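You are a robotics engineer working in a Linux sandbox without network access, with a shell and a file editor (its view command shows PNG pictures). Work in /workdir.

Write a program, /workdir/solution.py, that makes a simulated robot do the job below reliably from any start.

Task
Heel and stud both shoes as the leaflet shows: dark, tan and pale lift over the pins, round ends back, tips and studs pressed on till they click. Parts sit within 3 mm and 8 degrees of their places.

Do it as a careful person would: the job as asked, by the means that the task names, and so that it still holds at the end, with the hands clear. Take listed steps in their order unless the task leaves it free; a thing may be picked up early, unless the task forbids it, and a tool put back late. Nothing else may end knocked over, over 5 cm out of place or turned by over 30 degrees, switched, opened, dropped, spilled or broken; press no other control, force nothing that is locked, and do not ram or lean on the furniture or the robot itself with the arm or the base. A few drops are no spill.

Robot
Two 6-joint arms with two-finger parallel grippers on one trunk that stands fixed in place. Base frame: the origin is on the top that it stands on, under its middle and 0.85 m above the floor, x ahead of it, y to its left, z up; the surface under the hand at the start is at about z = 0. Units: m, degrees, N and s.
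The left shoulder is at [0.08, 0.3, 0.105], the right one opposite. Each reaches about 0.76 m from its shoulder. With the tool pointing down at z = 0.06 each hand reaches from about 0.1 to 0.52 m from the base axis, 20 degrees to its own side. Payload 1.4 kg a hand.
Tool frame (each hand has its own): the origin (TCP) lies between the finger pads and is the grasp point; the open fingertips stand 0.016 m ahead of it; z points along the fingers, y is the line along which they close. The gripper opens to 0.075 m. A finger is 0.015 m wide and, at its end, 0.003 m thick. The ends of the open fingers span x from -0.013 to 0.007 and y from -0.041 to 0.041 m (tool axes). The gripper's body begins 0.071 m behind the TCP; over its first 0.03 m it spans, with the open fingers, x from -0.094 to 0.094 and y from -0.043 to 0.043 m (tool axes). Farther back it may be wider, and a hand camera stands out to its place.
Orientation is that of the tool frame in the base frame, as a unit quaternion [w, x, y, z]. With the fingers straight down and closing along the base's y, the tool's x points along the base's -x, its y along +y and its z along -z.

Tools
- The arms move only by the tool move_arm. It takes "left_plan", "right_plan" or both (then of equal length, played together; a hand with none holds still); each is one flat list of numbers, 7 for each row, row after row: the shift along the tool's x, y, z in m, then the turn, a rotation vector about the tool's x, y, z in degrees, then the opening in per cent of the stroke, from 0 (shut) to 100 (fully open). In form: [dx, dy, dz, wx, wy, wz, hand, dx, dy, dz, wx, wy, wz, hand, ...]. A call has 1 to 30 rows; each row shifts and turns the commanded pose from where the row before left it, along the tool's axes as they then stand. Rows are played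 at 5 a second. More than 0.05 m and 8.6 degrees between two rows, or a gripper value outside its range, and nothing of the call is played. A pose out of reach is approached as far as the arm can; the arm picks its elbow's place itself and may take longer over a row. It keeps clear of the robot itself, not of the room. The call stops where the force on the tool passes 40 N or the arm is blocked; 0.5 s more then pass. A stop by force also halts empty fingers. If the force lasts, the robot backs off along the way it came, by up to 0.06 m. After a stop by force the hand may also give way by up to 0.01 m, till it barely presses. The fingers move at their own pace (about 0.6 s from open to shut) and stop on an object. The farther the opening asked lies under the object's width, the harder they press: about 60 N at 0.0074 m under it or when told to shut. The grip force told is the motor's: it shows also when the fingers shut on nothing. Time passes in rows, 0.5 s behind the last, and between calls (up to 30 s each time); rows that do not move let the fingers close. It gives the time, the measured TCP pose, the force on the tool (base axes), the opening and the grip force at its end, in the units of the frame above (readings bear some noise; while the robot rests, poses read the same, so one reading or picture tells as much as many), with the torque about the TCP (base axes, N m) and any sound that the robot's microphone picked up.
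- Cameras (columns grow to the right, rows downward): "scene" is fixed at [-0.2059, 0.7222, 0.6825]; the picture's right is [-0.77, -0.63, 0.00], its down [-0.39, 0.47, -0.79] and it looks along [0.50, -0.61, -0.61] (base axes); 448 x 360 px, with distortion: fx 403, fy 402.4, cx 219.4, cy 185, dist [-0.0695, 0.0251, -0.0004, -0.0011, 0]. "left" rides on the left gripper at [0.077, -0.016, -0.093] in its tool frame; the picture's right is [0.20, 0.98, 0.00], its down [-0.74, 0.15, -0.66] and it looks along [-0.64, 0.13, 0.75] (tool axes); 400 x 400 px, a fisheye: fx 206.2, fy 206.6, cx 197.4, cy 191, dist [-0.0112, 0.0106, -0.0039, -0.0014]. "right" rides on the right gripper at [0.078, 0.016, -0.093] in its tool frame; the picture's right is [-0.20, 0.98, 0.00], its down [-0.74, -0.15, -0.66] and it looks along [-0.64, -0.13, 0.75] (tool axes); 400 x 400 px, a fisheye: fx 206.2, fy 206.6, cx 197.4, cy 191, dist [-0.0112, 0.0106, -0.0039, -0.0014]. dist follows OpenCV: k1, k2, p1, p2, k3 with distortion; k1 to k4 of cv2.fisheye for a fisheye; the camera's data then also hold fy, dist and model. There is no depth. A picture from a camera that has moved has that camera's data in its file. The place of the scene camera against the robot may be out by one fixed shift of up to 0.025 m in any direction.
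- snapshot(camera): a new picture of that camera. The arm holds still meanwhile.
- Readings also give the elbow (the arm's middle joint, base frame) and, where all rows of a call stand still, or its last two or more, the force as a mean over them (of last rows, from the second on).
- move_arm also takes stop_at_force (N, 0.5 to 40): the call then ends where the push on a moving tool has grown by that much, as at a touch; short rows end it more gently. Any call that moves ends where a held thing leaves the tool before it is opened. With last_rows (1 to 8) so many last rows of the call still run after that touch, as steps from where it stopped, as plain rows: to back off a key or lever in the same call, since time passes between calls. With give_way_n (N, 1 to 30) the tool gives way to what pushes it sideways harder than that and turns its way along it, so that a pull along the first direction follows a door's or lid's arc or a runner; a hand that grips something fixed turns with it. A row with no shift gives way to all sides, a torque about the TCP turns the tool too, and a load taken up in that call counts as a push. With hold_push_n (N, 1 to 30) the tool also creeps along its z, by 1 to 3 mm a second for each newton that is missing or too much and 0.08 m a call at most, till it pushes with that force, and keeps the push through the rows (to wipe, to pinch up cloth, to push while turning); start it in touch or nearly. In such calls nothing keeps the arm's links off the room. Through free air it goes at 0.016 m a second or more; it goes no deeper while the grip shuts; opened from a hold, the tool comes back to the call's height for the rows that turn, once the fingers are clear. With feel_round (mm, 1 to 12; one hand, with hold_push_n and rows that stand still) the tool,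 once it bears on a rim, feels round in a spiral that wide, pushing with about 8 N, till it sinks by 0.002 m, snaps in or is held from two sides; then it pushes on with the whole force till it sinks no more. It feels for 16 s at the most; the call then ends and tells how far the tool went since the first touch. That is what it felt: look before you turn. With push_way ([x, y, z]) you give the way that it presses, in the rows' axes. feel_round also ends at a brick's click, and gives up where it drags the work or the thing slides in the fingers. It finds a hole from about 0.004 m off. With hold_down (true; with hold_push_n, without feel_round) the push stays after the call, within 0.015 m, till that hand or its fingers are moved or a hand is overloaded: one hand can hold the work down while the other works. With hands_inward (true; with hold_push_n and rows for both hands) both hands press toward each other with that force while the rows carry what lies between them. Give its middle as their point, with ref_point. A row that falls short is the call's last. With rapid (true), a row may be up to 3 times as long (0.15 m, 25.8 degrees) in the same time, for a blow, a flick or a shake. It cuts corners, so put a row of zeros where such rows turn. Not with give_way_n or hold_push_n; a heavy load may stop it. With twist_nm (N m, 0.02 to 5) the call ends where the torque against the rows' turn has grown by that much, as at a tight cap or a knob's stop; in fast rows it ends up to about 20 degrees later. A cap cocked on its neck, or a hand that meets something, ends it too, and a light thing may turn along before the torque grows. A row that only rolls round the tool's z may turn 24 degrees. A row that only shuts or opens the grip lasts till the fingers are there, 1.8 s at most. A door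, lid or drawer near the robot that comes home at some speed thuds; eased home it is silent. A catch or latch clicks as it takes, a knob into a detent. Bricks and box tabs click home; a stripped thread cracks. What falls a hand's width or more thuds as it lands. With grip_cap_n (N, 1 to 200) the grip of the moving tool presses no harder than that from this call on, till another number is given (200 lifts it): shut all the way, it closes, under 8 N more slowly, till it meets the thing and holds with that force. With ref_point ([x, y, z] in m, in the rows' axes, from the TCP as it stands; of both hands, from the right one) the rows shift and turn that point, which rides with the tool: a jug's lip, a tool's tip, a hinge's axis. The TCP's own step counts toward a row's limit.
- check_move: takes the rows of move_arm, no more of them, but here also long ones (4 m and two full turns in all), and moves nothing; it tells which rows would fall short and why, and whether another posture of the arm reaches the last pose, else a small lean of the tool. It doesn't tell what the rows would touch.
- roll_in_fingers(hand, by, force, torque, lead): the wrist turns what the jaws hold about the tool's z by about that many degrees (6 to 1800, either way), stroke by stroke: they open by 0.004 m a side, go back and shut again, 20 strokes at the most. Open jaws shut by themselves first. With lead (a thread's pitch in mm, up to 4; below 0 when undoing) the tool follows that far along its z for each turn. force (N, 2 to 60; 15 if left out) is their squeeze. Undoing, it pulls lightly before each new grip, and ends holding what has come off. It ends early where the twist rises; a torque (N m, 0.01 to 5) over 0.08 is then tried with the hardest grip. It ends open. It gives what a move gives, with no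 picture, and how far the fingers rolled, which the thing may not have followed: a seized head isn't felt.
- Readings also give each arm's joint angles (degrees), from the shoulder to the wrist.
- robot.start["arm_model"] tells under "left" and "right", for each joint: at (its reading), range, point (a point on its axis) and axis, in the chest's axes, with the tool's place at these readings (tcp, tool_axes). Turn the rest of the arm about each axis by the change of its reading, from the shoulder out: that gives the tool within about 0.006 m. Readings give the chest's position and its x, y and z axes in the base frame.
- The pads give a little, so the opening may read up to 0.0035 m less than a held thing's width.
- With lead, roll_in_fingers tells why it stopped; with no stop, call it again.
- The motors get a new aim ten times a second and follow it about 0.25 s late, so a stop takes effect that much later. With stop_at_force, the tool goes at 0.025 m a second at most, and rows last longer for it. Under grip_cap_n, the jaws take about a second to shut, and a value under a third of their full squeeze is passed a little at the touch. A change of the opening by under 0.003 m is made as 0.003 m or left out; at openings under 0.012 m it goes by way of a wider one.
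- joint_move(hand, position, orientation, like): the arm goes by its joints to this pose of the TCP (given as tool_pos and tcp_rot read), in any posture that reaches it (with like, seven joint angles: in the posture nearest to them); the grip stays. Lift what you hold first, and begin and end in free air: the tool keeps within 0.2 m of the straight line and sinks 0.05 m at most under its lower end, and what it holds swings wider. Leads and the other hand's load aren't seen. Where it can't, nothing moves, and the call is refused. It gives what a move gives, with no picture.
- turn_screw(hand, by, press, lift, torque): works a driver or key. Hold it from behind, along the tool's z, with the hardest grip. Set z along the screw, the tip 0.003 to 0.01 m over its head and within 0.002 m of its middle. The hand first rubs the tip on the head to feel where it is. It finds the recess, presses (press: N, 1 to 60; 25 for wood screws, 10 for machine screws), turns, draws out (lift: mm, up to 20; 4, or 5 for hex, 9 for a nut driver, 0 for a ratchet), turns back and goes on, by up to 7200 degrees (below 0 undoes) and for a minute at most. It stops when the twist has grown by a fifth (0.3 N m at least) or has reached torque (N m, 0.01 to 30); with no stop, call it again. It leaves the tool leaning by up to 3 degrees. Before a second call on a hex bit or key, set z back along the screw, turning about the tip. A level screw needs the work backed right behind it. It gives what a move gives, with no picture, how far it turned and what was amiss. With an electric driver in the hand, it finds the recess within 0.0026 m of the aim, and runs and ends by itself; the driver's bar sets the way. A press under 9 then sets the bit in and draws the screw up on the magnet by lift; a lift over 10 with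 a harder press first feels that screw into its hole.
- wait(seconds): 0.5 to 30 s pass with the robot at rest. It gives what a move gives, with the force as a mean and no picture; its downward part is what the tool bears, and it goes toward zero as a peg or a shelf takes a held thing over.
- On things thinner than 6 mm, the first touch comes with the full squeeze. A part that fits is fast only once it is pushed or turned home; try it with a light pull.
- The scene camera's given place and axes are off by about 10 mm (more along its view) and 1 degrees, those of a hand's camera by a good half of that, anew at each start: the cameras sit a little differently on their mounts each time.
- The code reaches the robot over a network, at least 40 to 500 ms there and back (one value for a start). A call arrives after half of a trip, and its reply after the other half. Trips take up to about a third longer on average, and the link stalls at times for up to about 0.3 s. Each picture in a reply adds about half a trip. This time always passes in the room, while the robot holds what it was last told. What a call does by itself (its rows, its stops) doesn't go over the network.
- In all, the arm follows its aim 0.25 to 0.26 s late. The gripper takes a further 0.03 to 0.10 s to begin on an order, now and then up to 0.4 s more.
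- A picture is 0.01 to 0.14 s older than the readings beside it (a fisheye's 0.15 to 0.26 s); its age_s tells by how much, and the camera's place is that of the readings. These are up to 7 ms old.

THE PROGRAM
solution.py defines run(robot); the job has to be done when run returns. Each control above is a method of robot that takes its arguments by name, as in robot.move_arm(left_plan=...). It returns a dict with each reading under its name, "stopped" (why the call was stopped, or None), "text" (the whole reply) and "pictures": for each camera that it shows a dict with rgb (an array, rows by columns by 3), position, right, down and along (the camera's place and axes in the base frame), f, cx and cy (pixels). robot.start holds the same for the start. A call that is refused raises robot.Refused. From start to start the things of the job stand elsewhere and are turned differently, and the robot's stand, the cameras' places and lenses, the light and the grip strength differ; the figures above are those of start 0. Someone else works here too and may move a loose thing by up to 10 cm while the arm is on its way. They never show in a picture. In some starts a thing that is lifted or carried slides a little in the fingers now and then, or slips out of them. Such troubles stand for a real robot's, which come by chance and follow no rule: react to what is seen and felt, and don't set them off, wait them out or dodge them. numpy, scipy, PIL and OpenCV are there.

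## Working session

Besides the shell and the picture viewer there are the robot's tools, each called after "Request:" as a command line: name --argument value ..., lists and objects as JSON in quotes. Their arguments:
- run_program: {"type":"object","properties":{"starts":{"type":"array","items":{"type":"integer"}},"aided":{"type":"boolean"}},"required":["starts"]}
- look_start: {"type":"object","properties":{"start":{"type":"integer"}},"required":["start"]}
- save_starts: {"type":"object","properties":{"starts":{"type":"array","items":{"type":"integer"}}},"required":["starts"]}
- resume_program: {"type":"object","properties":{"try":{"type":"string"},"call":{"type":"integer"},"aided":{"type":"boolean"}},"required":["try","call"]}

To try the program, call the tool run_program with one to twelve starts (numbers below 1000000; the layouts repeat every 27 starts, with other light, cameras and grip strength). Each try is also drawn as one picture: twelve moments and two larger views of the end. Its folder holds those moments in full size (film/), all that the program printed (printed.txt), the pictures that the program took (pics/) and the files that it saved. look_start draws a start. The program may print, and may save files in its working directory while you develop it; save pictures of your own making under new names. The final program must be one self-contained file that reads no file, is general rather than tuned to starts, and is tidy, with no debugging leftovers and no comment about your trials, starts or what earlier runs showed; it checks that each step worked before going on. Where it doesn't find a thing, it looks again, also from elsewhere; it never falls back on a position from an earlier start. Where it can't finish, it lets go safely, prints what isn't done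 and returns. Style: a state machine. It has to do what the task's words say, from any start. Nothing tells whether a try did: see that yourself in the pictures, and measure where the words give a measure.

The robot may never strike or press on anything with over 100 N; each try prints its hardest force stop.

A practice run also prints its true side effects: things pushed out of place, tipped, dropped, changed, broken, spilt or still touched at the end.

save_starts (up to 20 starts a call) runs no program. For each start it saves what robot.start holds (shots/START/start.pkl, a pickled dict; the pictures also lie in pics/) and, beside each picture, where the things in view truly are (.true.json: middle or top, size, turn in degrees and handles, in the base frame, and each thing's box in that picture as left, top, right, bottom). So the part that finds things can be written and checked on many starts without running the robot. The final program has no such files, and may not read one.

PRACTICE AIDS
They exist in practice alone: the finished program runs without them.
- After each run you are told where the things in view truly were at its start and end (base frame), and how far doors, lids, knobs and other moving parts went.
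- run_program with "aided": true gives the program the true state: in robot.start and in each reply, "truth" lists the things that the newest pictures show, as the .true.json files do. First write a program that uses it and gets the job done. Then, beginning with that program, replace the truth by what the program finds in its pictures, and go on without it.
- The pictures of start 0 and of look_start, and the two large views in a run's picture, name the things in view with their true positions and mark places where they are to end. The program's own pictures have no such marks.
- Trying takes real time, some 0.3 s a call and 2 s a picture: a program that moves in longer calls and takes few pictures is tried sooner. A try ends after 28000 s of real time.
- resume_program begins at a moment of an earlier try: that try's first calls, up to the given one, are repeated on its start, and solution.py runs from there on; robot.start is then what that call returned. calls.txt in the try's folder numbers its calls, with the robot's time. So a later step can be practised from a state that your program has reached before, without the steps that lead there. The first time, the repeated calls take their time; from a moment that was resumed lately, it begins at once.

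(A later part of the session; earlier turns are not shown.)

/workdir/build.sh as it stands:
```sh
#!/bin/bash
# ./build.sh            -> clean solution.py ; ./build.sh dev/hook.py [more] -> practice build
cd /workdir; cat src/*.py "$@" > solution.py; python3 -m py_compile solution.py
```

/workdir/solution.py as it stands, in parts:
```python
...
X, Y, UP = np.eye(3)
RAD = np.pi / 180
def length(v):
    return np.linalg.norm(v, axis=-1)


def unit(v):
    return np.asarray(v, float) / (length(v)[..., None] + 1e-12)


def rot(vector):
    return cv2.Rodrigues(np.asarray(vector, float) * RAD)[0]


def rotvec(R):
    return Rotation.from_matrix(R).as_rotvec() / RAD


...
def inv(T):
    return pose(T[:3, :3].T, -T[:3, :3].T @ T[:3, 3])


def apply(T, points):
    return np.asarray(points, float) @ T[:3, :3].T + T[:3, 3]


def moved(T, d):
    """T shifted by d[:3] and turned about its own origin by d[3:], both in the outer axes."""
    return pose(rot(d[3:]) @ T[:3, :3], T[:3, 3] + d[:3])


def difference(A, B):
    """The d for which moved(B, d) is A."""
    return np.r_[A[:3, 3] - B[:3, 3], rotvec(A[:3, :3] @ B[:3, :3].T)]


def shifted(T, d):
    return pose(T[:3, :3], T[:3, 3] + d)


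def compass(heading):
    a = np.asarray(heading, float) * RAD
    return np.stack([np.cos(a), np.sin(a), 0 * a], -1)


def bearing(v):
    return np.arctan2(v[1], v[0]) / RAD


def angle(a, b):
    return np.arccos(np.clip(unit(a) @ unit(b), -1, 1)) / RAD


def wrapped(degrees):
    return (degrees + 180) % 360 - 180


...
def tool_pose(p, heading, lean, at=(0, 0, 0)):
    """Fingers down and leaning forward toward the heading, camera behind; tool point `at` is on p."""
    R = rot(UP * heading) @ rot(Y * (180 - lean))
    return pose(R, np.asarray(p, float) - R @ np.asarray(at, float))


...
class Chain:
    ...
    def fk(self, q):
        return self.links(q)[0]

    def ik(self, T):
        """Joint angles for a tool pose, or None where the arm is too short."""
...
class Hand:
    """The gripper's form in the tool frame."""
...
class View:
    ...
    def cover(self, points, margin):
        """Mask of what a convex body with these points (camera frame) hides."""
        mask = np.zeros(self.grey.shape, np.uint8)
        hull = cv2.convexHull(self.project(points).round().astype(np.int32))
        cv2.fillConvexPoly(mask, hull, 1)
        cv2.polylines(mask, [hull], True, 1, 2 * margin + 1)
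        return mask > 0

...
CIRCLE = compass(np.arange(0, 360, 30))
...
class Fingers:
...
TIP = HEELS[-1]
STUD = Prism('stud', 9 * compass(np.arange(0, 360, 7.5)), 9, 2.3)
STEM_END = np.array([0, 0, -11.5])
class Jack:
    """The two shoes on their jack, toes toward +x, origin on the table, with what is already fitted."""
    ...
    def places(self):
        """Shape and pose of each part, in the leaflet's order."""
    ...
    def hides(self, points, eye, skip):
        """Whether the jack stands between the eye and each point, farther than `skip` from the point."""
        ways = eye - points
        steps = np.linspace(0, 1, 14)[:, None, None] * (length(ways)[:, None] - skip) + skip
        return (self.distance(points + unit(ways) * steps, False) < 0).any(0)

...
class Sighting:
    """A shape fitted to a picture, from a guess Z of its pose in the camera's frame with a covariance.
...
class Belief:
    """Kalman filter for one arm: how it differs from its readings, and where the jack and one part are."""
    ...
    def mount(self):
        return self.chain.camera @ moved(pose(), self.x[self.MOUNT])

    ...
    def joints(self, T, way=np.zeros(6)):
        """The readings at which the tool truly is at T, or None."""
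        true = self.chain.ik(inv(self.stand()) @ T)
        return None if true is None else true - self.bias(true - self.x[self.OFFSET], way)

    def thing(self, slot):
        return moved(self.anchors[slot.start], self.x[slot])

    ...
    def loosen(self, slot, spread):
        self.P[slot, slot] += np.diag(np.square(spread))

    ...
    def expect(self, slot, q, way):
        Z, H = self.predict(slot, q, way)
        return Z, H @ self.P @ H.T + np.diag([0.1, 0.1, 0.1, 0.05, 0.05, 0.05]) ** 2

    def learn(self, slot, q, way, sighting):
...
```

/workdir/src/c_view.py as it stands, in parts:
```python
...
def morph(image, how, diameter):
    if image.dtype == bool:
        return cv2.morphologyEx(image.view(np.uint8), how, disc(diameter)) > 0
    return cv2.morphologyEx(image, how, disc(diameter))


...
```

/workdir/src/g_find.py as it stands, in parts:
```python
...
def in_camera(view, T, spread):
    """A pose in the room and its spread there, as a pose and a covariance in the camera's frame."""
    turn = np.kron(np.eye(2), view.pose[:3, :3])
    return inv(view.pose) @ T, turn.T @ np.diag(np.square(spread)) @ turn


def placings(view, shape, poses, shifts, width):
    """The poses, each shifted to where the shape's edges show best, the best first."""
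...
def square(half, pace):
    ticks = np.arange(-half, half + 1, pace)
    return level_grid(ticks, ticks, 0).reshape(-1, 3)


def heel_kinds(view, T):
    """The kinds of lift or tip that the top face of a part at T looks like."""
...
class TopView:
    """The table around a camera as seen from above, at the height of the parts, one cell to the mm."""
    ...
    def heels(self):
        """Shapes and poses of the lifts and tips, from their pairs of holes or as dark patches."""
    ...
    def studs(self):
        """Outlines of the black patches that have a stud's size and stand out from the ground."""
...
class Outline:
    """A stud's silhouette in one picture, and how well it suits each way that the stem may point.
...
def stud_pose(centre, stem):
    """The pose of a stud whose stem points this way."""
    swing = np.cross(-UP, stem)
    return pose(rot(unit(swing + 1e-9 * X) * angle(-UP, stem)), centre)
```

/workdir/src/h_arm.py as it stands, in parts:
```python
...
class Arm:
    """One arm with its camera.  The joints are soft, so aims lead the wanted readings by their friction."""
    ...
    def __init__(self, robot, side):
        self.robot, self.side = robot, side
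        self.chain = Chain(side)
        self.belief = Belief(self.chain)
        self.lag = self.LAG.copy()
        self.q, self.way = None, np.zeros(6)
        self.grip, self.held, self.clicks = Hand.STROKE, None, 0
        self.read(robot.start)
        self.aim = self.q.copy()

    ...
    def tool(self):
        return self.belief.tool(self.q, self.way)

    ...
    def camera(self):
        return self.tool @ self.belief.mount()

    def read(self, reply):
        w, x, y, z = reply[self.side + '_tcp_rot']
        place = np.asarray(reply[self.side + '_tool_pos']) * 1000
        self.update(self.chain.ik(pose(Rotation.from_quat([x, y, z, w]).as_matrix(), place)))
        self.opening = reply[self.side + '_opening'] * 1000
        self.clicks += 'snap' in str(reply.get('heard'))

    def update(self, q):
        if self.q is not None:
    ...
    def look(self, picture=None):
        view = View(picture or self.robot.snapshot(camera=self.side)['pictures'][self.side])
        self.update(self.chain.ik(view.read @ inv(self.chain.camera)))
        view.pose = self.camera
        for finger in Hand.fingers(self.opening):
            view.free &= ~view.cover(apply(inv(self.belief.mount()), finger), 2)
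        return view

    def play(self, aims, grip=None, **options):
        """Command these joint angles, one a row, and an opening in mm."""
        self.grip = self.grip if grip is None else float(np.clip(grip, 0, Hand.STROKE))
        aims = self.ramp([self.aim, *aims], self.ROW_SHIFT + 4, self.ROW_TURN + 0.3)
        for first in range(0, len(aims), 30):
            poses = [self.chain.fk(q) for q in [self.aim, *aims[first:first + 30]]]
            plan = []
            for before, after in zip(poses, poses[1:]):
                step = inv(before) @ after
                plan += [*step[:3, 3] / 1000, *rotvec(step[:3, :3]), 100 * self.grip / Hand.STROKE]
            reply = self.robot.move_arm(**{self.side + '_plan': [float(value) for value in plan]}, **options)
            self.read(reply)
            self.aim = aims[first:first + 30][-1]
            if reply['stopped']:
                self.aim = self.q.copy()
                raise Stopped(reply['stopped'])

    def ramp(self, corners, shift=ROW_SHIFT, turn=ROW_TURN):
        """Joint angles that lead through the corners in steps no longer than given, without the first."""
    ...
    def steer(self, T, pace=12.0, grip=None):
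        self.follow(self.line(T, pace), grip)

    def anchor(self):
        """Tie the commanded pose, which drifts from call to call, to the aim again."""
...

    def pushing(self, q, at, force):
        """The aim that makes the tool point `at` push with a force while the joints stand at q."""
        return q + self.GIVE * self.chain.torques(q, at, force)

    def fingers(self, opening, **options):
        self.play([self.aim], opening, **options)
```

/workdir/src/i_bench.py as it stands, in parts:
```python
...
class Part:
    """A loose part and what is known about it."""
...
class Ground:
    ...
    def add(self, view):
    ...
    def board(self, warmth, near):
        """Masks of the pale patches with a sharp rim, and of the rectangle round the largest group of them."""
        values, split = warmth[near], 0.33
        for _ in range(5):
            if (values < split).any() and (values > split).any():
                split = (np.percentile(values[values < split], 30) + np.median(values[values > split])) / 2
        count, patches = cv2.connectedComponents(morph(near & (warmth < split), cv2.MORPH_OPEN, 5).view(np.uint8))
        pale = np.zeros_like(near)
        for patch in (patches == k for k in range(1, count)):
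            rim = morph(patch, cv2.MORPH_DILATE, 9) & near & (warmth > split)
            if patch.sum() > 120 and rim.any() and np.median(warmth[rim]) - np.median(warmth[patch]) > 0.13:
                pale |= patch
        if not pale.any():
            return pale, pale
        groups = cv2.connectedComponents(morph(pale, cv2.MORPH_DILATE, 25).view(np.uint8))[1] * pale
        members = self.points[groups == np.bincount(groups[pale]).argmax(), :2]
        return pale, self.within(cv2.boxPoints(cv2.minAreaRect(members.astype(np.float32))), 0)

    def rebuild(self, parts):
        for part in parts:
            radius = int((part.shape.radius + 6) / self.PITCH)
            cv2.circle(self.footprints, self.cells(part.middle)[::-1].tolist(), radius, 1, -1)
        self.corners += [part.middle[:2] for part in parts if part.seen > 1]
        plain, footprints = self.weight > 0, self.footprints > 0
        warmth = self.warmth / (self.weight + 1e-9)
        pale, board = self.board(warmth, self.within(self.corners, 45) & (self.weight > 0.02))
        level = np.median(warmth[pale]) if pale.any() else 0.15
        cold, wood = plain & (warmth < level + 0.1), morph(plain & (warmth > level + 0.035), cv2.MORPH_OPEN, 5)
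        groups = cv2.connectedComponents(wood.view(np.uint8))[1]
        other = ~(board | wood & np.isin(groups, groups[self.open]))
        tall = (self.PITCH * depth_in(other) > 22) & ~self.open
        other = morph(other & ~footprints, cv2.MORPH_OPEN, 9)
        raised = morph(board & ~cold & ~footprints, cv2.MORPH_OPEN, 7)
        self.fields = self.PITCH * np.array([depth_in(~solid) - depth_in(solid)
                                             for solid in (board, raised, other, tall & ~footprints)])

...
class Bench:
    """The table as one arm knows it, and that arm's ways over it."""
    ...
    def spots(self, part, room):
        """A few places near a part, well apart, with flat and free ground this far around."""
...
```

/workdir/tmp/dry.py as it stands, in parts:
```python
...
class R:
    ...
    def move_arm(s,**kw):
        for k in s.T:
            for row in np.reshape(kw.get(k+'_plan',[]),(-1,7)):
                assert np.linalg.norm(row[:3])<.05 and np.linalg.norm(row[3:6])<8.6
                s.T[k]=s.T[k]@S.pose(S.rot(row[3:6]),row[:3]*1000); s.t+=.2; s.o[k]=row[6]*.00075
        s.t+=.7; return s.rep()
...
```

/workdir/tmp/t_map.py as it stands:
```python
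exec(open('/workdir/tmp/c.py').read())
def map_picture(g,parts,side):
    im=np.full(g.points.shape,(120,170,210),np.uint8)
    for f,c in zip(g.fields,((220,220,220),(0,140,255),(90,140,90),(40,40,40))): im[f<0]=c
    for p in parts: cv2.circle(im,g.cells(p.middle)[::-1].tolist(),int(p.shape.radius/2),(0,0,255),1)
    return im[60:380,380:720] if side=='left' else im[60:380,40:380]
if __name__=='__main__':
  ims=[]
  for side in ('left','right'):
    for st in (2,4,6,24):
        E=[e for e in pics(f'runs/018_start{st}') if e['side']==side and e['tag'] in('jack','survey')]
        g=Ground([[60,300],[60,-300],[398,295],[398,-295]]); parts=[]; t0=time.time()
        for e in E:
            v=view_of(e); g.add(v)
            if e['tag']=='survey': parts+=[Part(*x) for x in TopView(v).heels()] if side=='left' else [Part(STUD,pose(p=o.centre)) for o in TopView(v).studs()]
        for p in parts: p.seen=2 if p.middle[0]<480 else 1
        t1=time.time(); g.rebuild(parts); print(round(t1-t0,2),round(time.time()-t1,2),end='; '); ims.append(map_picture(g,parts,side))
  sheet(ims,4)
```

View /workdir/tmp/a.png

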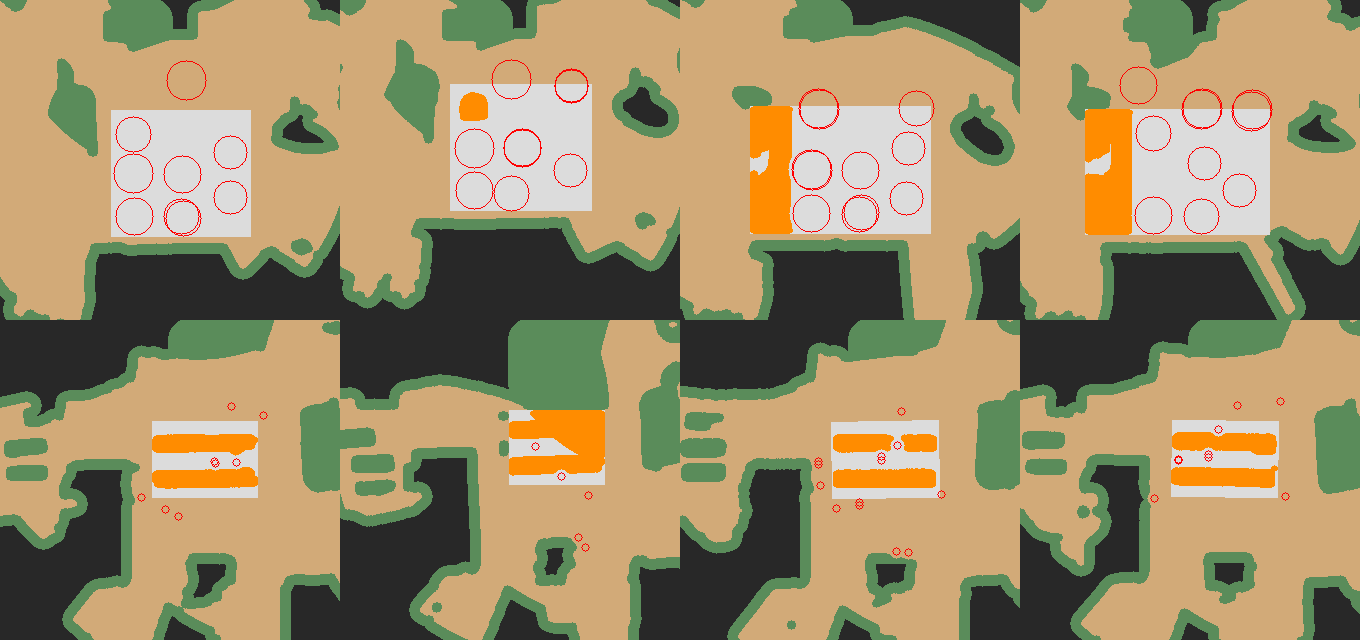

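```bash
cd /workdir && python3 - <<'E'
p='/workdir/src/i_bench.py'; s=open(p).read()
a=s.index("        count, patches = cv2"); b=s.index("        if not pale.any():")
s=s[:a]+'''        patches = cv2.connectedComponents(morph(near & (warmth < split), cv2.MORPH_OPEN, 5).view(np.uint8))[1]
        pale = np.zeros_like(near)
        for patch in sorted((patches == k + 1 for k in range(patches.max())), key=lambda patch: -patch.sum()):
            rim, level = morph(patch, cv2.MORPH_DILATE, 9) & near & (warmth > split), np.median(warmth[patch])
            if (patch.sum() > 120 and rim.any() and np.median(warmth[rim]) > level + 0.13
                    and abs(level - np.median(warmth[pale if pale.any() else patch])) < 0.05):
                pale |= patch
'''+s[b:]
s=s.replace("warmth > level + 0.035","warmth > level + 0.06")
open(p,'w').write(s)

p='/workdir/src/h_arm.py'; s=open(p).read()
s=s.replace('''    def pushing(self, q, at, force):''','''    def allows(self, poses):
        """Whether the robot would let the tool pass through these true poses."""
        path = [self.aim] + [self.belief.joints(T) for T in poses]
        if any(q is None for q in path):
            return False
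        plan = self.plan([path[0], *np.linspace(path[0], path[1], 4)[1:], *path[2:]])
        try:
            text = self.robot.check_move(**{self.side + '_plan': plan})['text']
        except self.robot.Refused:
            return True
        return not any(f'row {row}:' in text for row in range(3, 3 + len(poses)))

    def pushing(self, q, at, force):''')
s=s.replace('''            poses = [self.chain.fk(q) for q in [self.aim, *aims[first:first + 30]]]
            plan = []
            for before, after in zip(poses, poses[1:]):
                step = inv(before) @ after
                plan += [*step[:3, 3] / 1000, *rotvec(step[:3, :3]), 100 * self.grip / Hand.STROKE]
            reply = self.robot.move_arm(**{self.side + '_plan': [float(value) for value in plan]}, **options)
''','''            plan = self.plan([self.aim, *aims[first:first + 30]])
            reply = self.robot.move_arm(**{self.side + '_plan': plan}, **options)
''')
s=s.replace('''    def play(self, aims, grip=None, **options):''','''    def plan(self, aims):
        poses = [self.chain.fk(q) for q in aims]
        steps = [inv(before) @ after for before, after in zip(poses, poses[1:])]
        return [float(value) for step in steps
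                for value in (*step[:3, 3] / 1000, *rotvec(step[:3, :3]), 100 * self.grip / Hand.STROKE)]

    def play(self, aims, grip=None, **options):''')
s=s.replace('''    def fingers(self, opening, **options):''','''    def rise(self, height, pace=15.0, grip=None):
        self.steer(shifted(self.tool, UP * height), pace, grip)

    def wobble(self, at, down, around, turns=2):
        """Bear down on the tool point `at` while a sideways force goes round."""
        forces = [around * min(1, (k + 1) / 6) * compass(60 * k) - down * UP for k in range(6 * turns)] + [-down * UP]
        self.play([self.pushing(self.q, at, force) for force in forces])

    def press(self, at, most):
        """Press down on the tool point `at`, harder and harder till a click is heard, and ease off."""
        q, clicks = self.q.copy(), self.clicks
        try:
            for force in np.linspace(most / 2, most, 3):
                self.play(self.ramp([self.aim, self.pushing(q, at, -force * UP)], 15, 4))
                if self.clicks > clicks:
                    break
        except Stopped:
            return
        self.play(self.ramp([self.aim, self.pushing(q, at, -2 * UP)], 25, 6))

    def fingers(self, opening, **options):''')
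s=s.replace("self.grip, self.held, self.clicks = Hand.STROKE, None, 0","self.grip, self.clicks = Hand.STROKE, 0")
s=s.replace("        self.clicks += 'snap' in str(reply.get('heard'))\n","        self.clicks += 'snap' in str(reply.get('heard'))\n        self.clock = reply['clock']\n")
open(p,'w').write(s)
E
cat > src/j_work.py <<'E'

# ---------------------------------------------------------------------------- handling the parts

class Work:
    """What an arm does with its parts.  `held` is the pose in the tool's frame of the part in its fingers."""
    EASY, HARD = 12, 400
    REGRIP = 30

    def __init__(self, robot, side, jack):
        self.arm, self.jack = Arm(robot, side), jack
        self.bench, self.belief = Bench(self.arm, jack), self.arm.belief
        self.part = self.held = None

    def pose(self, p, heading, lean):
        """A tool pose given for the left arm, mirrored for the right one."""
        sign = self.arm.chain.sign
        return tool_pose(np.multiply(p, [1, sign, 1]), heading * sign, lean)

    def on_jack(self, T):
        return self.belief.thing(Belief.JACK) @ T

    def sight(self, slot, shape, view, share, free=None):
        """Fit a shape where it is expected, and learn from the fit if it is a good one."""
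        arm = self.arm
        fit = Sighting(view, shape, *self.belief.expect(slot, arm.q, arm.way), free)
        good = fit.share > share and fit.count >= 12 and fit.surprise < 6
        if good:
            self.belief.learn(slot, arm.q, arm.way, fit)
            view.pose = arm.camera
        return good

    def see_jack(self, view):
        free = view.free
        if self.held is not None:
            free = free & ~view.cover(apply(inv(self.belief.mount()) @ self.held, self.part.shape.corners), 4)
        for _ in range(2):
            if self.sight(Belief.JACK, self.jack, view, 0.55, free):
                self.bench.to_jack = inv(self.belief.thing(Belief.JACK))
                return True
            self.belief.loosen(Belief.JACK, [4, 4, 0, 0, 0, 1])
        return False

    def find_jack(self, view):
        guess = pose(p=[255, 30, 0])
        for T in placings(view, self.jack, [moved(guess, [0, 0, 0, 0, 0, yaw]) for yaw in range(-20, 21, 4)],
                          square(108, 4), 3.0)[:4]:
            self.belief.place(Belief.JACK, T, [15, 15, 0.1, 0.05, 0.05, 4])
            if self.sight(Belief.JACK, self.jack, view, 0.65):
                self.bench.to_jack = inv(self.belief.thing(Belief.JACK))
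                return True
        return False

    def take_stock(self, view):
        """Bring the list of loose parts up to date with a picture."""
        bench, eye = self.bench, view.pose[:3, 3]
        missed = list(bench.parts)
        for new in self.detect(TopView(view)):
            if self.jack.hides(apply(bench.to_jack, [new.middle]), apply(bench.to_jack, eye), 20)[0]:
                continue
            apart = [length(np.cross(old.middle - eye, unit(new.middle - eye))) + 99 * (old.shape is not new.shape)
                     for old in missed]
            if min(apart, default=99) < 0.4 * new.shape.radius + 8:
                old = missed.pop(int(np.argmin(apart)))
                old.seen = min(old.seen + 1, 3)
                self.merge(old, new, view)
            else:
                bench.parts.append(new)
        for part in missed:
            around = part.middle + (part.shape.radius + 8) * CIRCLE
            if view.at(around)[1].all() and unit(eye - part.middle)[2] > 0.7:
                part.seen -= 1
        bench.parts = [part for part in bench.parts if part.seen > 0]

    def grip_cost(self, part, grip):
        T, held = self.grip_pose(part, grip)
        opening, floor = self.opening(part.shape, held), self.bottom(part.shape, part.T) + 6
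        cost = self.bench.cost(T, opening, part, floor)
        if cost < np.inf:
            cost += self.bench.cost(shifted(T, 50 * UP), opening, part)
        return cost, held

    def plan(self, part, thorough=True):
        """The grips of a part with what each costs till the part can be fitted, the cheapest first."""
        plans, onward = [], {}
        options = sorted(((cost + extra, grip, held) for grip, extra in self.grips(part)
                          for cost, held in [self.grip_cost(part, grip)] if cost < self.HARD), key=lambda x: x[0])
        direct = min((cost for cost, _, held in options if self.ready(held)), default=np.inf)
        for cost, grip, held in options:
            if self.ready(held) and (cost == direct or cost < self.REGRIP):
                plans.append((cost, grip))
            elif cost + self.REGRIP < direct:
                key = tuple(np.round(self.grip_key(held)))
                if key not in onward:
                    ways = self.ways_down(part, held) if thorough else [(self.stages(held) * self.REGRIP,)]
                    onward[key] = ways[0][0] if ways else np.inf
                plans.append((cost + self.REGRIP + onward[key], grip))
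        return sorted((plan for plan in plans if plan[0] < self.HARD), key=lambda plan: plan[0])

    def ways_down(self, part, held):
        """Cost, tool pose and resulting pose for each way to lay a held part down, the best first."""
        ways, opening = [], self.opening(part.shape, held)
        for spot in self.bench.spots(part, part.shape.radius + 14):
            radial = bearing(spot - self.arm.chain.base)
            for released, settled, grip, extra in self.lay_downs(part.shape, held, spot, radial):
                T = released @ inv(held)
                cost = extra + self.bench.cost(T, opening, part, spot[2] + 6) + length(spot - part.middle) / 40
                if cost < self.HARD:
                    cost += self.bench.cost(self.grip_pose(Part(part.shape, settled), grip)[0], opening, part, spot[2] + 6)
                    ways.append((cost, T, settled))
        return sorted((way for way in ways if way[0] < self.HARD), key=lambda way: way[0])

    def load(self):
        return [] if self.held is None else apply(self.held, self.part.shape.corners[::6])

    def grips_part(self):
        """Whether the fingers stand as far apart as the held part is wide."""
        return abs(self.arm.opening - self.width(self.part.shape, self.held) + 1) < 5

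    @staticmethod
    def width(shape, held):
        return np.ptp(apply(held, shape.corners)[:, 1])

    def opening(self, shape, held):
        return min(self.width(shape, held) + 17, Hand.STROKE)

    @staticmethod
    def bottom(shape, T):
        points = np.vstack([shape.corners, STEM_END]) if shape is STUD else shape.corners
        return apply(T, points)[:, 2].min()

    def servo(self, aim, tolerance, looks):
        """Bring the held part to aim(), a pose in the room, looking after each move.  False if it is not held."""
        for _ in range(looks):
            self.arm.steer(aim() @ inv(self.held), 4)
            view = self.arm.look()
            if not self.measure(view):
                return False
            self.see_jack(view)
            error = difference(self.arm.tool @ self.held, aim())
            if length(error[:2]) < tolerance and abs(error[2]) < 2.5 and length(error[3:]) < 2.5:
                break
        return True


class HeelWork(Work):
    """The lifts and tips: gripped lengthwise, and slid onto the pins from the left."""
    SQUEEZE = 25

    @staticmethod
    def detect(top):
        return [Part(shape, T) for shape, T in top.heels()]

    @staticmethod
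    def merge(old, new, view):
        if length(new.middle - view.pose[:3, 3]) < 280 or length(new.middle - old.middle) > 12:
            old.T = new.T

    def begin_tracking(self, part):
        self.belief.place(Belief.PART, part.T, [4, 4, 4, 3, 3, 4])

    def locate(self, part, view):
        if not self.sight(Belief.PART, part.shape, view, 0.6):
            return False
        part.T = self.belief.thing(Belief.PART)
        return part.shape in heel_kinds(view, part.T)

    @staticmethod
    def grips(part):
        return [((heading, lean), extra) for heading in (-90, 0, 90, 180) for lean, extra in ((20, 0), (10, 4))]

    @staticmethod
    def grip_pose(part, grip):
        """The tool's pose for a grip, and the part's pose in the tool's frame."""
        (heading, lean), shape, T = grip, part.shape, part.T
        if angle(T[:3, 2], UP) < 5:
            T = pose(rot(UP * bearing(T[:3, 0])), T[:3, 3])
        pinch = Hand.pinch(lean, 2.4 if shape is TIP else 3.3)
        local = tool_pose(shape.middle if heading % 180 else 4 * X, heading, lean, pinch)
        return T @ local, inv(local)

    @staticmethod
    def ready(held):
        return held[1, 0] > 0.9 and -5 < np.arcsin(-held[0, 2]) / RAD < 32

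    @staticmethod
    def grip_key(held):
        return held[1, :2]

    @staticmethod
    def stages(held):
        return 0.3

    @staticmethod
    def lay_downs(shape, held, spot, radial):
        for yaw in radial + 90 + np.arange(-90, 91, 15):
            T = pose(rot(UP * yaw), spot + UP * shape.height / 2 - rot(UP * yaw) @ shape.middle)
            yield T, T, (-90, 20), 0

    def measure(self, view, fresh=False):
        """Find the held part in a picture: first where it was, then as if it had slid."""
        to_camera = inv(self.belief.mount())
        turn = np.kron(np.eye(2), to_camera[:3, :3])
        fits = []
        for spread in ([0.6, 0.4, 0.6, 0.5, 1.2, 0.5], [4, 1, 4, 2, 8, 2]):
            covariance = turn @ np.diag(np.square(spread)) @ turn.T
            fits.append(Sighting(view, self.part.shape, to_camera @ self.held, covariance))
            if fits[0].share > 0.85 and fits[0].surprise < 4:
                break
        fit = fits[-1] if fits[-1].share > fits[0].share + 0.08 else fits[0]
        if fit.share > 0.5:
            self.held = inv(to_camera) @ fit.Z
        return self.grips_part()

    def hover(self, place, height):
        return shifted(self.on_jack(place), UP * (Jack.PIN_TOP + self.part.shape.height / 2 - place[2, 3] + height))

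    def above(self, place):
        """How far the held part is above its place."""
        return (self.arm.tool @ self.held - self.on_jack(place))[2, 3]

    def thread(self, place, miss):
        """Lower the part onto the pins, aiming off by `miss`.  True if it went on."""
        arm, at = self.arm, self.held[:3, 3]
        if not self.servo(lambda: shifted(self.hover(place, 4), miss[0] * Y + miss[1] * X), 0.9, 4):
            return False
        blocked = Jack.PIN_TOP + self.part.shape.height / 2 - place[2, 3]
        arm.rise(blocked - self.above(place) - (5 if self.part.shape is TIP else 9), 2.5)
        if self.part.shape is TIP or self.above(place) > blocked - 5.5:
            arm.wobble(at, 3.5, 3)
        if self.part.shape is TIP:
            return self.above(place) < blocked - 1.5
        if self.above(place) > blocked - 4.5:
            return False
        arm.rise(-self.above(place) - 3, 6)
        if self.above(place) > 2:
            arm.wobble(at, 6, 2, 1)
        return self.above(place) < 6

    def in_place(self, place, view):
        shape = self.part.shape
        fit = Sighting(view, shape, *in_camera(view, self.on_jack(place), [1.5, 1.5, 2, 2, 2, 3]))
        error = difference(view.pose @ fit.Z, self.on_jack(place))
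        return shape in heel_kinds(view, view.pose @ fit.Z) and length(error[:3]) < 4 and length(error[3:]) < 8

    def tap_pose(self, place):
        top = apply(self.on_jack(place), self.part.shape.middle + UP * self.part.shape.height / 2)
        return top, -90, 12


class StudWork(Work):
    """The studs: gripped by the head at a slant, and dragged over the sole till the stem drops into its hole."""
    SQUEEZE, SLANT = 40, 35
    RESTS = np.array([0, 42, 90, 180])
    LEANS = {0: 35, 42: -7, 90: -15, 180: -30}
    TILTS = np.arccos(-Outline.AXES[:, 2]) / RAD
    ODDNESS = np.minimum(np.abs(TILTS[:, None] - RESTS) / 2 + [0, 2, 2, 2], 5).min(1)

    def detect(self, top):
        parts = [Part(STUD, pose(p=outline.centre), [outline]) for outline in top.studs()]
        for part in parts:
            self.estimate(part)
        return parts

    def merge(self, old, new, view):
        old.outlines += new.outlines
        self.estimate(old)

    def estimate(self, part):
        """Work out a stud's pose from its last outlines."""
        outlines = part.outlines[-5:]
        weights, _ = Outline.weights(self.ODDNESS + sum(outline.cost for outline in outlines))
        last = outlines[-1].camera
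        H, g = np.diag([0, 0, 8.0 ** -2]), 14 * UP / 8.0 ** 2
        for outline in outlines:
            travel = difference(outline.camera, last)
            noise = 0.25 + length(travel[:3]) / 150 + length(travel[3:]) / 15
            centre, information = outline.information(weights, noise)
            H, g = H + information, g + information @ centre
        stem = unit(weights @ Outline.AXES)
        tilt = angle(stem, -UP)
        rest = self.RESTS[np.abs(self.RESTS - tilt).argmin()]
        tilt = rest if abs(rest - tilt) < 10 else tilt
        part.T = stud_pose(np.linalg.solve(H, g), self.tilted(tilt, bearing(stem)))

    @staticmethod
    def tilted(tilt, heading):
        return compass(heading) * np.sin(tilt * RAD) - UP * np.cos(tilt * RAD)

    def begin_tracking(self, part):
        pass

    def locate(self, part, view):
        if not part.outlines or part.outlines[-1].view is not view:
            outline = Outline(view, view.pose, part.middle, 6)
            if outline.agreed < 14:
                return False
            part.outlines.append(outline)
            self.estimate(part)
        return True

    def grips(self, part):
        stem = -part.T[:3, 2]
        tilt = angle(stem, -UP)
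        if np.sin(tilt * RAD) < 0.2:
            headings = [(heading, 0) for heading in range(0, 360, 12)]
        else:
            swing = min(8 / np.sin(tilt * RAD) ** 2, 50)
            headings = [(bearing(stem) + side + off * swing, 5 * abs(off)) for side in (0, 180) for off in (-1, 0, 1)]
        leans = {-30, -15, 5, 20, 35} | ({round(self.SLANT - tilt)} if tilt < 62 else set())
        return [((heading, lean), extra) for heading, extra in headings for lean in leans]

    @staticmethod
    def grip_pose(part, grip):
        """The tool's pose for a grip, and the stud's pose in the tool's frame once the fingers have squared it."""
        heading, lean = grip
        flat = part.T[2, 2] < -0.9
        T = tool_pose(part.middle, heading, lean, Hand.pinch(lean, 2.5 if flat else 3.1))
        held = inv(T) @ part.T
        return T, stud_pose(held[:3, 3], unit(-held[:3, 2] * [1, 0, 1]))

    @staticmethod
    def slant(held):
        """The angle from the fingers to the stem, toward the camera."""
        return np.arctan2(-held[0, 2], -held[2, 2]) / RAD

    def ready(self, held):
        return abs(self.slant(held) - self.SLANT) < 11

    def grip_key(self, held):
        return [self.slant(held) / 10]

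    def stages(self, held):
        return 1.3 * (abs(self.slant(held)) > 95) + 0.3

    @staticmethod
    def width(shape, held):
        return 18

    def lay_downs(self, shape, held, spot, radial):
        slant = self.slant(held)
        for tilt, slack, extra in ((0, 4, 5), (42, 16, 0), (90, 24, 1.2 * self.REGRIP), (180, 20, 2.4 * self.REGRIP)):
            for side in (1, -1):
                ideal = wrapped(slant - side * tilt)
                lean = np.clip(ideal, -20, 38)
                if abs(lean - ideal) > slack or side < 0 and tilt % 180 == 0:
                    continue
                for heading in radial + np.arange(-100, 101, 25):
                    released = tool_pose(spot, heading, lean, held[:3, 3]) @ held
                    released = shifted(released, UP * (spot[2] - self.bottom(shape, released)))
                    next_heading = radial if tilt % 180 == 0 else heading + 90 - 90 * side
                    settled = stud_pose(released[:3, 3], self.tilted(tilt, next_heading + 180))
                    settled = shifted(settled, UP * (spot[2] - self.bottom(shape, settled)))
                    yield released, settled, (next_heading, self.LEANS[tilt]), extra + abs(lean - ideal) / 3

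    def measure(self, view):
        """Find the held stud in a picture."""
        outline = Outline(view, self.belief.mount(), self.held[:3, 3], 2)
        if outline.agreed >= 9:
            turned = np.arccos(np.clip(Outline.AXES @ -self.held[:3, 2], -1, 1)) / RAD
            weights, _ = Outline.weights(outline.cost + np.minimum((turned / 5) ** 2, 6) + (Outline.AXES[:, 1] / 0.06) ** 2)
            centre, information = outline.information(weights, 0.3)
            prior = np.diag([1.2, 0.5, 1.2]) ** 2
            centre = self.held[:3, 3] + np.linalg.solve(information + np.linalg.inv(prior),
                                                        information @ (centre - self.held[:3, 3]))
            self.held = stud_pose(centre, unit((weights @ Outline.AXES) * [1, 0, 1]))
        return self.grips_part()

    def way_in(self, place):
        """A hole's mouth, the level direction from the arm toward it, and the stem's tilt on the way in."""
        hole = apply(self.on_jack(place), -4.7 * UP)
        return hole, unit((hole - self.arm.chain.base) * [1, 1, 0]), min(15, 52 - self.slant(self.held))

    def hover(self, place, height, miss=(0, 0)):
        hole, ahead, tilt = self.way_in(place)
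        end = hole + (5 + miss[1]) * ahead + miss[0] * np.cross(UP, ahead) + height * UP
        return tool_pose(end, bearing(ahead), self.slant(self.held) + tilt, apply(self.held, STEM_END)) @ self.held

    def thread(self, place, miss):
        """Drag the tilted stem back over its hole and stand it up.  True if it went in."""
        arm = self.arm
        if not self.servo(lambda: self.hover(place, 4, miss), 1.3, 3):
            return False
        (hole, ahead, tilt), end = self.way_in(place), apply(self.held, STEM_END)
        side = np.cross(UP, ahead)
        arm.rise(hole[2] - apply(arm.tool, end)[2] - 5, 2)
        T, aims = arm.chain.fk(arm.q), []
        for k in range(13):
            force = -3.5 * UP - 2 * min(1, k / 4) * ahead + 1.5 * np.cos(90 * k * RAD) * side
            aims.append(arm.pushing(arm.chain.ik(shifted(T, -k * ahead)), end, force))
        arm.play(aims)
        T, aims = arm.chain.fk(arm.q), []
        for k in range(14):
            R = rot(side * (tilt - 2) * np.clip((k - 2) / 10, 0, 1)) @ T[:3, :3]
            force = -6 * UP + 2 * (k < 13) * compass(60 * k)
            aims.append(arm.pushing(arm.chain.ik(pose(R, apply(T, end) - R @ end)), end, force))
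        arm.play(aims)
        view = arm.look()
        if not self.measure(view):
            return False
        self.see_jack(view)
        offset = apply(arm.tool @ self.held, STEM_END) - self.way_in(place)[0]
        return offset[2] < -2.2 and abs(offset @ side) < 2.5 and abs(offset @ ahead) < 4.5

    def in_place(self, place, view):
        centre = self.on_jack(place)[:3, 3]
        outline = Outline(view, view.pose, centre, 4)
        if outline.agreed < 12:
            return False
        weights, _ = Outline.weights(outline.cost + (self.TILTS / 6) ** 2)
        return length(np.cross(weights @ outline.centres - centre, outline.toward)) < 3

    def tap_pose(self, place):
        top = apply(self.on_jack(place), 4.5 * UP)
        return top, bearing(top - self.arm.chain.base), 33
E
cat > src/k_job.py <<'E'

# ---------------------------------------------------------------------------- the job

class Job:
    """The state machine.  Each state is a method that returns the next one."""
    JACK_VIEWS = [([250, 120, 215], -60, 35), ([215, 175, 190], -100, 20), ([205, 70, 215], -15, 32),
                  ([300, 150, 215], -70, 35), ([180, 120, 215], -50, 30)]
    TABLE_VIEWS = [([385, 295, 145], 0, 0), ([225, 215, 150], -28, 0), ([225, 370, 150], 20, 0),
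                   ([290, 300, 150], -50, 0), ([290, 300, 150], 50, 0), ([400, 230, 165], -40, 10),
                   ([330, 420, 150], 25, 0), ([170, 470, 150], 57, 0)]
    PARKING = ([300, 320, 150], 0, 15)
    MISSES = [(0, 0), (0, 0), (1.8, 0), (-1.8, 0), (0, 1.8), (0, -1.8), (3, 0), (-3, 0)]
    MOST_GRIPS, MOST_STOPS, MOST_TIME = 9, 25, 3600

    def __init__(self, robot):
        self.jack = Jack()
        self.todo = self.jack.places()
        self.heels, self.studs = HeelWork(robot, 'left', self.jack), StudWork(robot, 'right', self.jack)
        self.work = self.heels
        self.grip, self.views, self.doubts = None, [], []
        self.grips = self.misses = self.taps = self.clicks = self.stops = 0

    @property
    def arm(self):
        return self.work.arm

    @property
    def bench(self):
        return self.work.bench

    @property
    def shape(self):
        return self.todo[0][0]

    @property
    def place(self):
        return self.todo[0][1]

    def run(self):
        state = self.calibrate
        while state:
            try:
                state = state()
            except (Stopped, self.arm.robot.Refused):
                self.stops += 1
                state = self.recover if self.stops < self.MOST_STOPS else None
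        self.report()

    def calibrate(self):
        """Find the jack, and with it how the arm and its camera differ from their readings."""
        work, arm = self.work, self.arm
        work.sight(None, Fingers(arm.opening), arm.look(), 0.5)
        good = 0
        for view_pose in self.JACK_VIEWS:
            self.bench.travel(work.pose(*view_pose))
            view = arm.look()
            if work.see_jack(view) if good else work.find_jack(view):
                good += 1
                self.bench.ground.add(view)
            if good == 3:
                return self.survey
        return self.survey if good >= 2 else self.give_up

    def survey(self):
        """Map the arm's side of the table and list the loose parts there."""
        for view_pose in self.TABLE_VIEWS[:3][::-1]:
            self.look_from(view_pose)
        self.views = self.TABLE_VIEWS[3:] + self.JACK_VIEWS
        return self.choose

    def look_from(self, view_pose):
        self.bench.travel(self.work.pose(*view_pose), Hand.STROKE)
        view = self.arm.look()
        self.bench.ground.add(view)
        self.work.take_stock(view)
        self.bench.ground.rebuild(self.bench.parts)

    def search(self):
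        """No part for the next place is known: look from elsewhere."""
        while self.views:
            view_pose = self.views.pop(0)
            if self.bench.cost(self.work.pose(*view_pose), Hand.STROKE) < 50:
                self.look_from(view_pose)
                return self.choose
        return self.give_up

    def choose(self):
        """Pick the part for the next place that is easiest to take."""
        work = self.work
        if self.grips >= self.MOST_GRIPS or self.arm.clock > self.MOST_TIME:
            return self.give_up
        ranked = []
        for part in self.bench.parts:
            plans = work.plan(part, False) if part.shape is self.shape and part.failures < 4 else []
            if plans:
                ranked.append((plans[0][0] + 40 * part.failures + 60 * (part.seen < 2), part))
        if not ranked:
            return self.search
        work.part = min(ranked, key=lambda pair: pair[0])[1]
        return self.reach

    def reach(self):
        """Settle on a grip, go over the part and look whether it is still as known."""
        work, arm, part = self.work, self.arm, self.work.part
        self.grip = None
        for _, grip in work.plan(part)[:8]:
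            T, held = work.grip_pose(part, grip)
            if arm.allows([shifted(T, 55 * UP), T]):
                self.grip = grip
                break
        if self.grip is None:
            part.failures += 2
            return self.choose
        self.bench.travel(shifted(T, 55 * UP), work.opening(part.shape, held))
        view = arm.look()
        work.take_stock(view)
        work.begin_tracking(part)
        if not work.locate(part, view):
            return self.forget
        if part not in self.bench.parts:
            self.bench.parts.append(part)
        return self.close_in if self.grip_suits(held) else self.rethink

    def grip_suits(self, planned):
        work, part = self.work, self.work.part
        T, held = work.grip_pose(part, self.grip)
        turn = (inv(T) @ part.T)[:3, 2]
        return (angle(turn, planned[:3, 2]) < 20 and angle(held[:3, 2], planned[:3, 2]) < 9
                and work.grip_cost(part, self.grip)[0] < work.HARD)

    def rethink(self):
        self.work.part.failures += 0.4
        return self.choose

    def forget(self):
        """The part is not where it was: drop it from the list and look around."""
        self.bench.parts = [part for part in self.bench.parts if part is not self.work.part]
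        self.work.held = None
        self.grips += 0.5
        self.views = self.TABLE_VIEWS + self.JACK_VIEWS
        return self.choose

    def close_in(self):
        """Come down on the part in steps, correcting by a picture after each."""
        work, arm, part = self.work, self.arm, self.work.part
        planned = work.grip_pose(part, self.grip)[1]
        for height, pace in ((18, 10), (0, 4), (0, 2), (0, 2)):
            arm.steer(shifted(work.grip_pose(part, self.grip)[0], height * UP), pace)
            found = work.locate(part, arm.look())
            if height and not found:
                return self.forget
            if not self.grip_suits(planned):
                arm.rise(30)
                return self.rethink
            error = difference(arm.tool, work.grip_pose(part, self.grip)[0])
            if not height and (not found or abs(error[2]) < 0.9 and length(error[:2]) < 1.8):
                break
        return self.grasp

    def grasp(self):
        """Shut the fingers, lift the part and check that it came along."""
        work, arm, part = self.work, self.arm, self.work.part
        self.grips += 1
        held = inv(arm.tool) @ part.T
        work.held = pose(work.grip_pose(part, self.grip)[1][:3, :3], held[:3, 3])
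        work.held[1, 3] -= apply(work.held, part.shape.middle)[1]
        arm.fingers(0, grip_cap_n=work.SQUEEZE)
        if not work.grips_part():
            arm.fingers(work.opening(part.shape, work.held))
            work.held, part.outlines = None, []
            part.failures += 1
            arm.rise(30)
            return self.choose
        self.bench.parts.remove(part)
        arm.rise(30, 8)
        return self.route

    def route(self):
        """Decide, from how the part sits in the fingers, whether it can be fitted so."""
        work = self.work
        if not work.measure(self.arm.look()):
            return self.lose
        return self.carry if work.ready(work.held) else self.turn

    def turn(self):
        """Lay the part down so that the next grip is a better one."""
        work, arm, part = self.work, self.arm, self.work.part
        ways = (way for way in work.ways_down(part, work.held)[:10] if arm.allows([shifted(way[1], 25 * UP), way[1]]))
        _, T, settled = next(ways, (0, part.T @ inv(work.held), part.T))
        released = T @ work.held
        self.bench.travel(shifted(T, 25 * UP), load=work.load())
        if not work.measure(arm.look()):
            return self.lose
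        arm.steer(shifted(released @ inv(work.held), -2 * UP), 4)
        settled = shifted(settled, ((arm.tool @ work.held)[:3, 3] - released[:3, 3]) * [1, 1, 0])
        arm.fingers(work.opening(part.shape, work.held))
        part.T, part.outlines, part.seen, work.held = settled, [], 3, None
        self.bench.parts.append(part)
        arm.rise(30, 10)
        work.begin_tracking(part)
        work.locate(part, arm.look())
        return self.choose

    def carry(self):
        work = self.work
        self.bench.travel(work.hover(self.place, 16) @ inv(work.held), load=work.load())
        view = self.arm.look()
        if not work.measure(view):
            return self.lose
        work.see_jack(view)
        self.misses = 0
        return self.fit

    def fit(self):
        """Get the part onto its pins or into its hole, aiming a little differently after a miss."""
        work, arm = self.work, self.arm
        if work.thread(self.place, self.MISSES[self.misses]):
            return self.seat
        if not work.grips_part():
            return self.lose
        self.misses += 1
        arm.rise((work.hover(self.place, 14) - arm.tool @ work.held)[2, 3], 6)
        arm.anchor()
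        if not work.measure(arm.look()):
            return self.lose
        return self.fit if self.misses < len(self.MISSES) and work.ready(work.held) else self.turn

    def seat(self):
        """Press a tip or stud home, and let go."""
        work, arm = self.work, self.arm
        self.clicks, self.taps = arm.clicks, 0
        if self.shape in (TIP, STUD):
            arm.press(work.held[:3, 3], 27)
        arm.fingers(work.width(self.shape, work.held) + 9)
        work.held = None
        arm.rise(25, 8)
        return self.verify

    def verify(self):
        """Check by a picture that the part is in its place, and by its click that it is fast."""
        work, arm = self.work, self.arm
        view = arm.look()
        work.see_jack(view)
        there = work.in_place(self.place, view)
        fast = arm.clicks > self.clicks or self.shape not in (TIP, STUD)
        if there and fast:
            return self.advance
        if there and self.taps < 3:
            return self.tap
        if there or self.shape in (TIP, STUD) and fast:
            self.doubts.append(self.name(self.todo[0]))
            return self.advance
        return self.lose

    def tap(self):
        """Press on the part with the shut fingertips."""
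        work, arm = self.work, self.arm
        self.taps += 1
        top, heading, lean = work.tap_pose(self.place)
        at = Hand.CORNERS[0] - X
        arm.steer(tool_pose(top + 16 * UP, heading, lean, at), 10, 0)
        arm.anchor()
        work.see_jack(arm.look())
        top = work.tap_pose(self.place)[0]
        arm.steer(tool_pose(top - 3 * UP, heading, lean, at), 3)
        arm.press(at, 28 + 2 * self.taps)
        arm.rise(28, 8, 30)
        return self.verify

    def advance(self):
        """Go on to the next place, with the other arm when the heels are done."""
        self.jack.fitted.append(self.todo.pop(0))
        self.grips, self.views = 0, self.TABLE_VIEWS + self.JACK_VIEWS
        if self.todo and (self.shape is not STUD or self.work is self.studs):
            return self.choose
        self.park()
        if not self.todo:
            return None
        self.work = self.studs
        return self.calibrate

    def lose(self):
        """The part has left the fingers: look for it anew."""
        self.work.held = None
        self.arm.rise(15, 8, min(self.arm.opening + 25, Hand.STROKE))
        return self.survey

    def recover(self):
        """A move was stopped: get clear, and go on from what the fingers hold."""
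        work, arm = self.work, self.arm
        arm.anchor()
        holding = work.held is not None and work.grips_part()
        arm.rise(np.clip(190 - arm.tool[2, 3], 0, 35), 8)
        if holding:
            return self.route
        if work.part:
            work.part.failures += 1
        work.held = None
        return self.calibrate if self.bench.to_jack is None else self.survey

    def give_up(self):
        self.park()

    def park(self):
        self.bench.travel(self.work.pose(*self.PARKING), Hand.STROKE)

    @staticmethod
    def name(item):
        shape, place = item
        return f"{shape.name} on the {'left' if place[1, 3] > 0 else 'right'} shoe"

    def report(self):
        for doubt in self.doubts:
            print('Not confirmed:', doubt)
        for item in self.todo:
            print('Not done:', self.name(item))
        if not self.todo and not self.doubts:
            print('Both shoes are heeled and studded.')


def run(robot):
    Job(robot).run()
E
./build.sh && wc solution.py && python3 - <<'E'
import json
d=json.load(open('/workdir/shots/0/pics/000_scene.true.json')); print(d.keys()); print(d['things'][:3])
E
ls runs/018_start2; head -c 600 runs/018_start2/calls.txt
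```

```text
 1992 11331 92404 solution.py
dict_keys(['time_s', 'things'])
[{'name': 'shoe jack', 'centre': [0.235, 0.058, 0.07], 'size': [0.281, 0.235, 0.14], 'yaw': -90.0, 'tilt': 0, 'foot_top_z': [0.0, 0.14], 'box': [195, 130, 315, 236]}, {'name': 'dark heel lift', 'centre': [0.171, 0.415, 0.01], 'size': [0.058, 0.057, 0.01], 'yaw': -176.0, 'tilt': 11, 'foot_top_z': [0.0, 0.021], 'box': [157, 286, 192, 319]}, {'name': 'tan heel lift', 'centre': [0.268, 0.351, 0.013], 'size': [0.054, 0.055, 0.01], 'yaw': -106.0, 'tilt': 0, 'foot_top_z': [0.008, 0.018], 'box': [143, 247, 172, 273]}]
calls.txt
film
film.png
log.pkl
pics
printed.txt
solution.py
verbose.txt
1 3.5 s move_arm
2 3.6 s snapshot
3 6.1 s move_arm
4 6.2 s snapshot
5 9.9 s move_arm
6 10.0 s snapshot
7 13.7 s move_arm
8 14.5 s joint_move
9 14.6 s snapshot
10 17.3 s move_arm
11 18.1 s joint_move
12 18.2 s snapshot
13 20.3 s move_arm
14 21.1 s joint_move
15 21.2 s snapshot
16 23.3 s move_arm
17 24.1 s joint_move
18 24.2 s snapshot
19 26.5 s move_arm
20 30.0 s move_arm
21 30.1 s snapshot
22 32.6 s move_arm
23 32.7 s snapshot
24 36.6 s move_arm
25 36.7 s snapshot
26 39.6 s move_arm
27 40.4 s joint_move
28 40.5 s snapshot
29 43.0 s move_arm
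30 43.8 s joint_move
31 43.9 s snapshot
32 46.0 s mov
```

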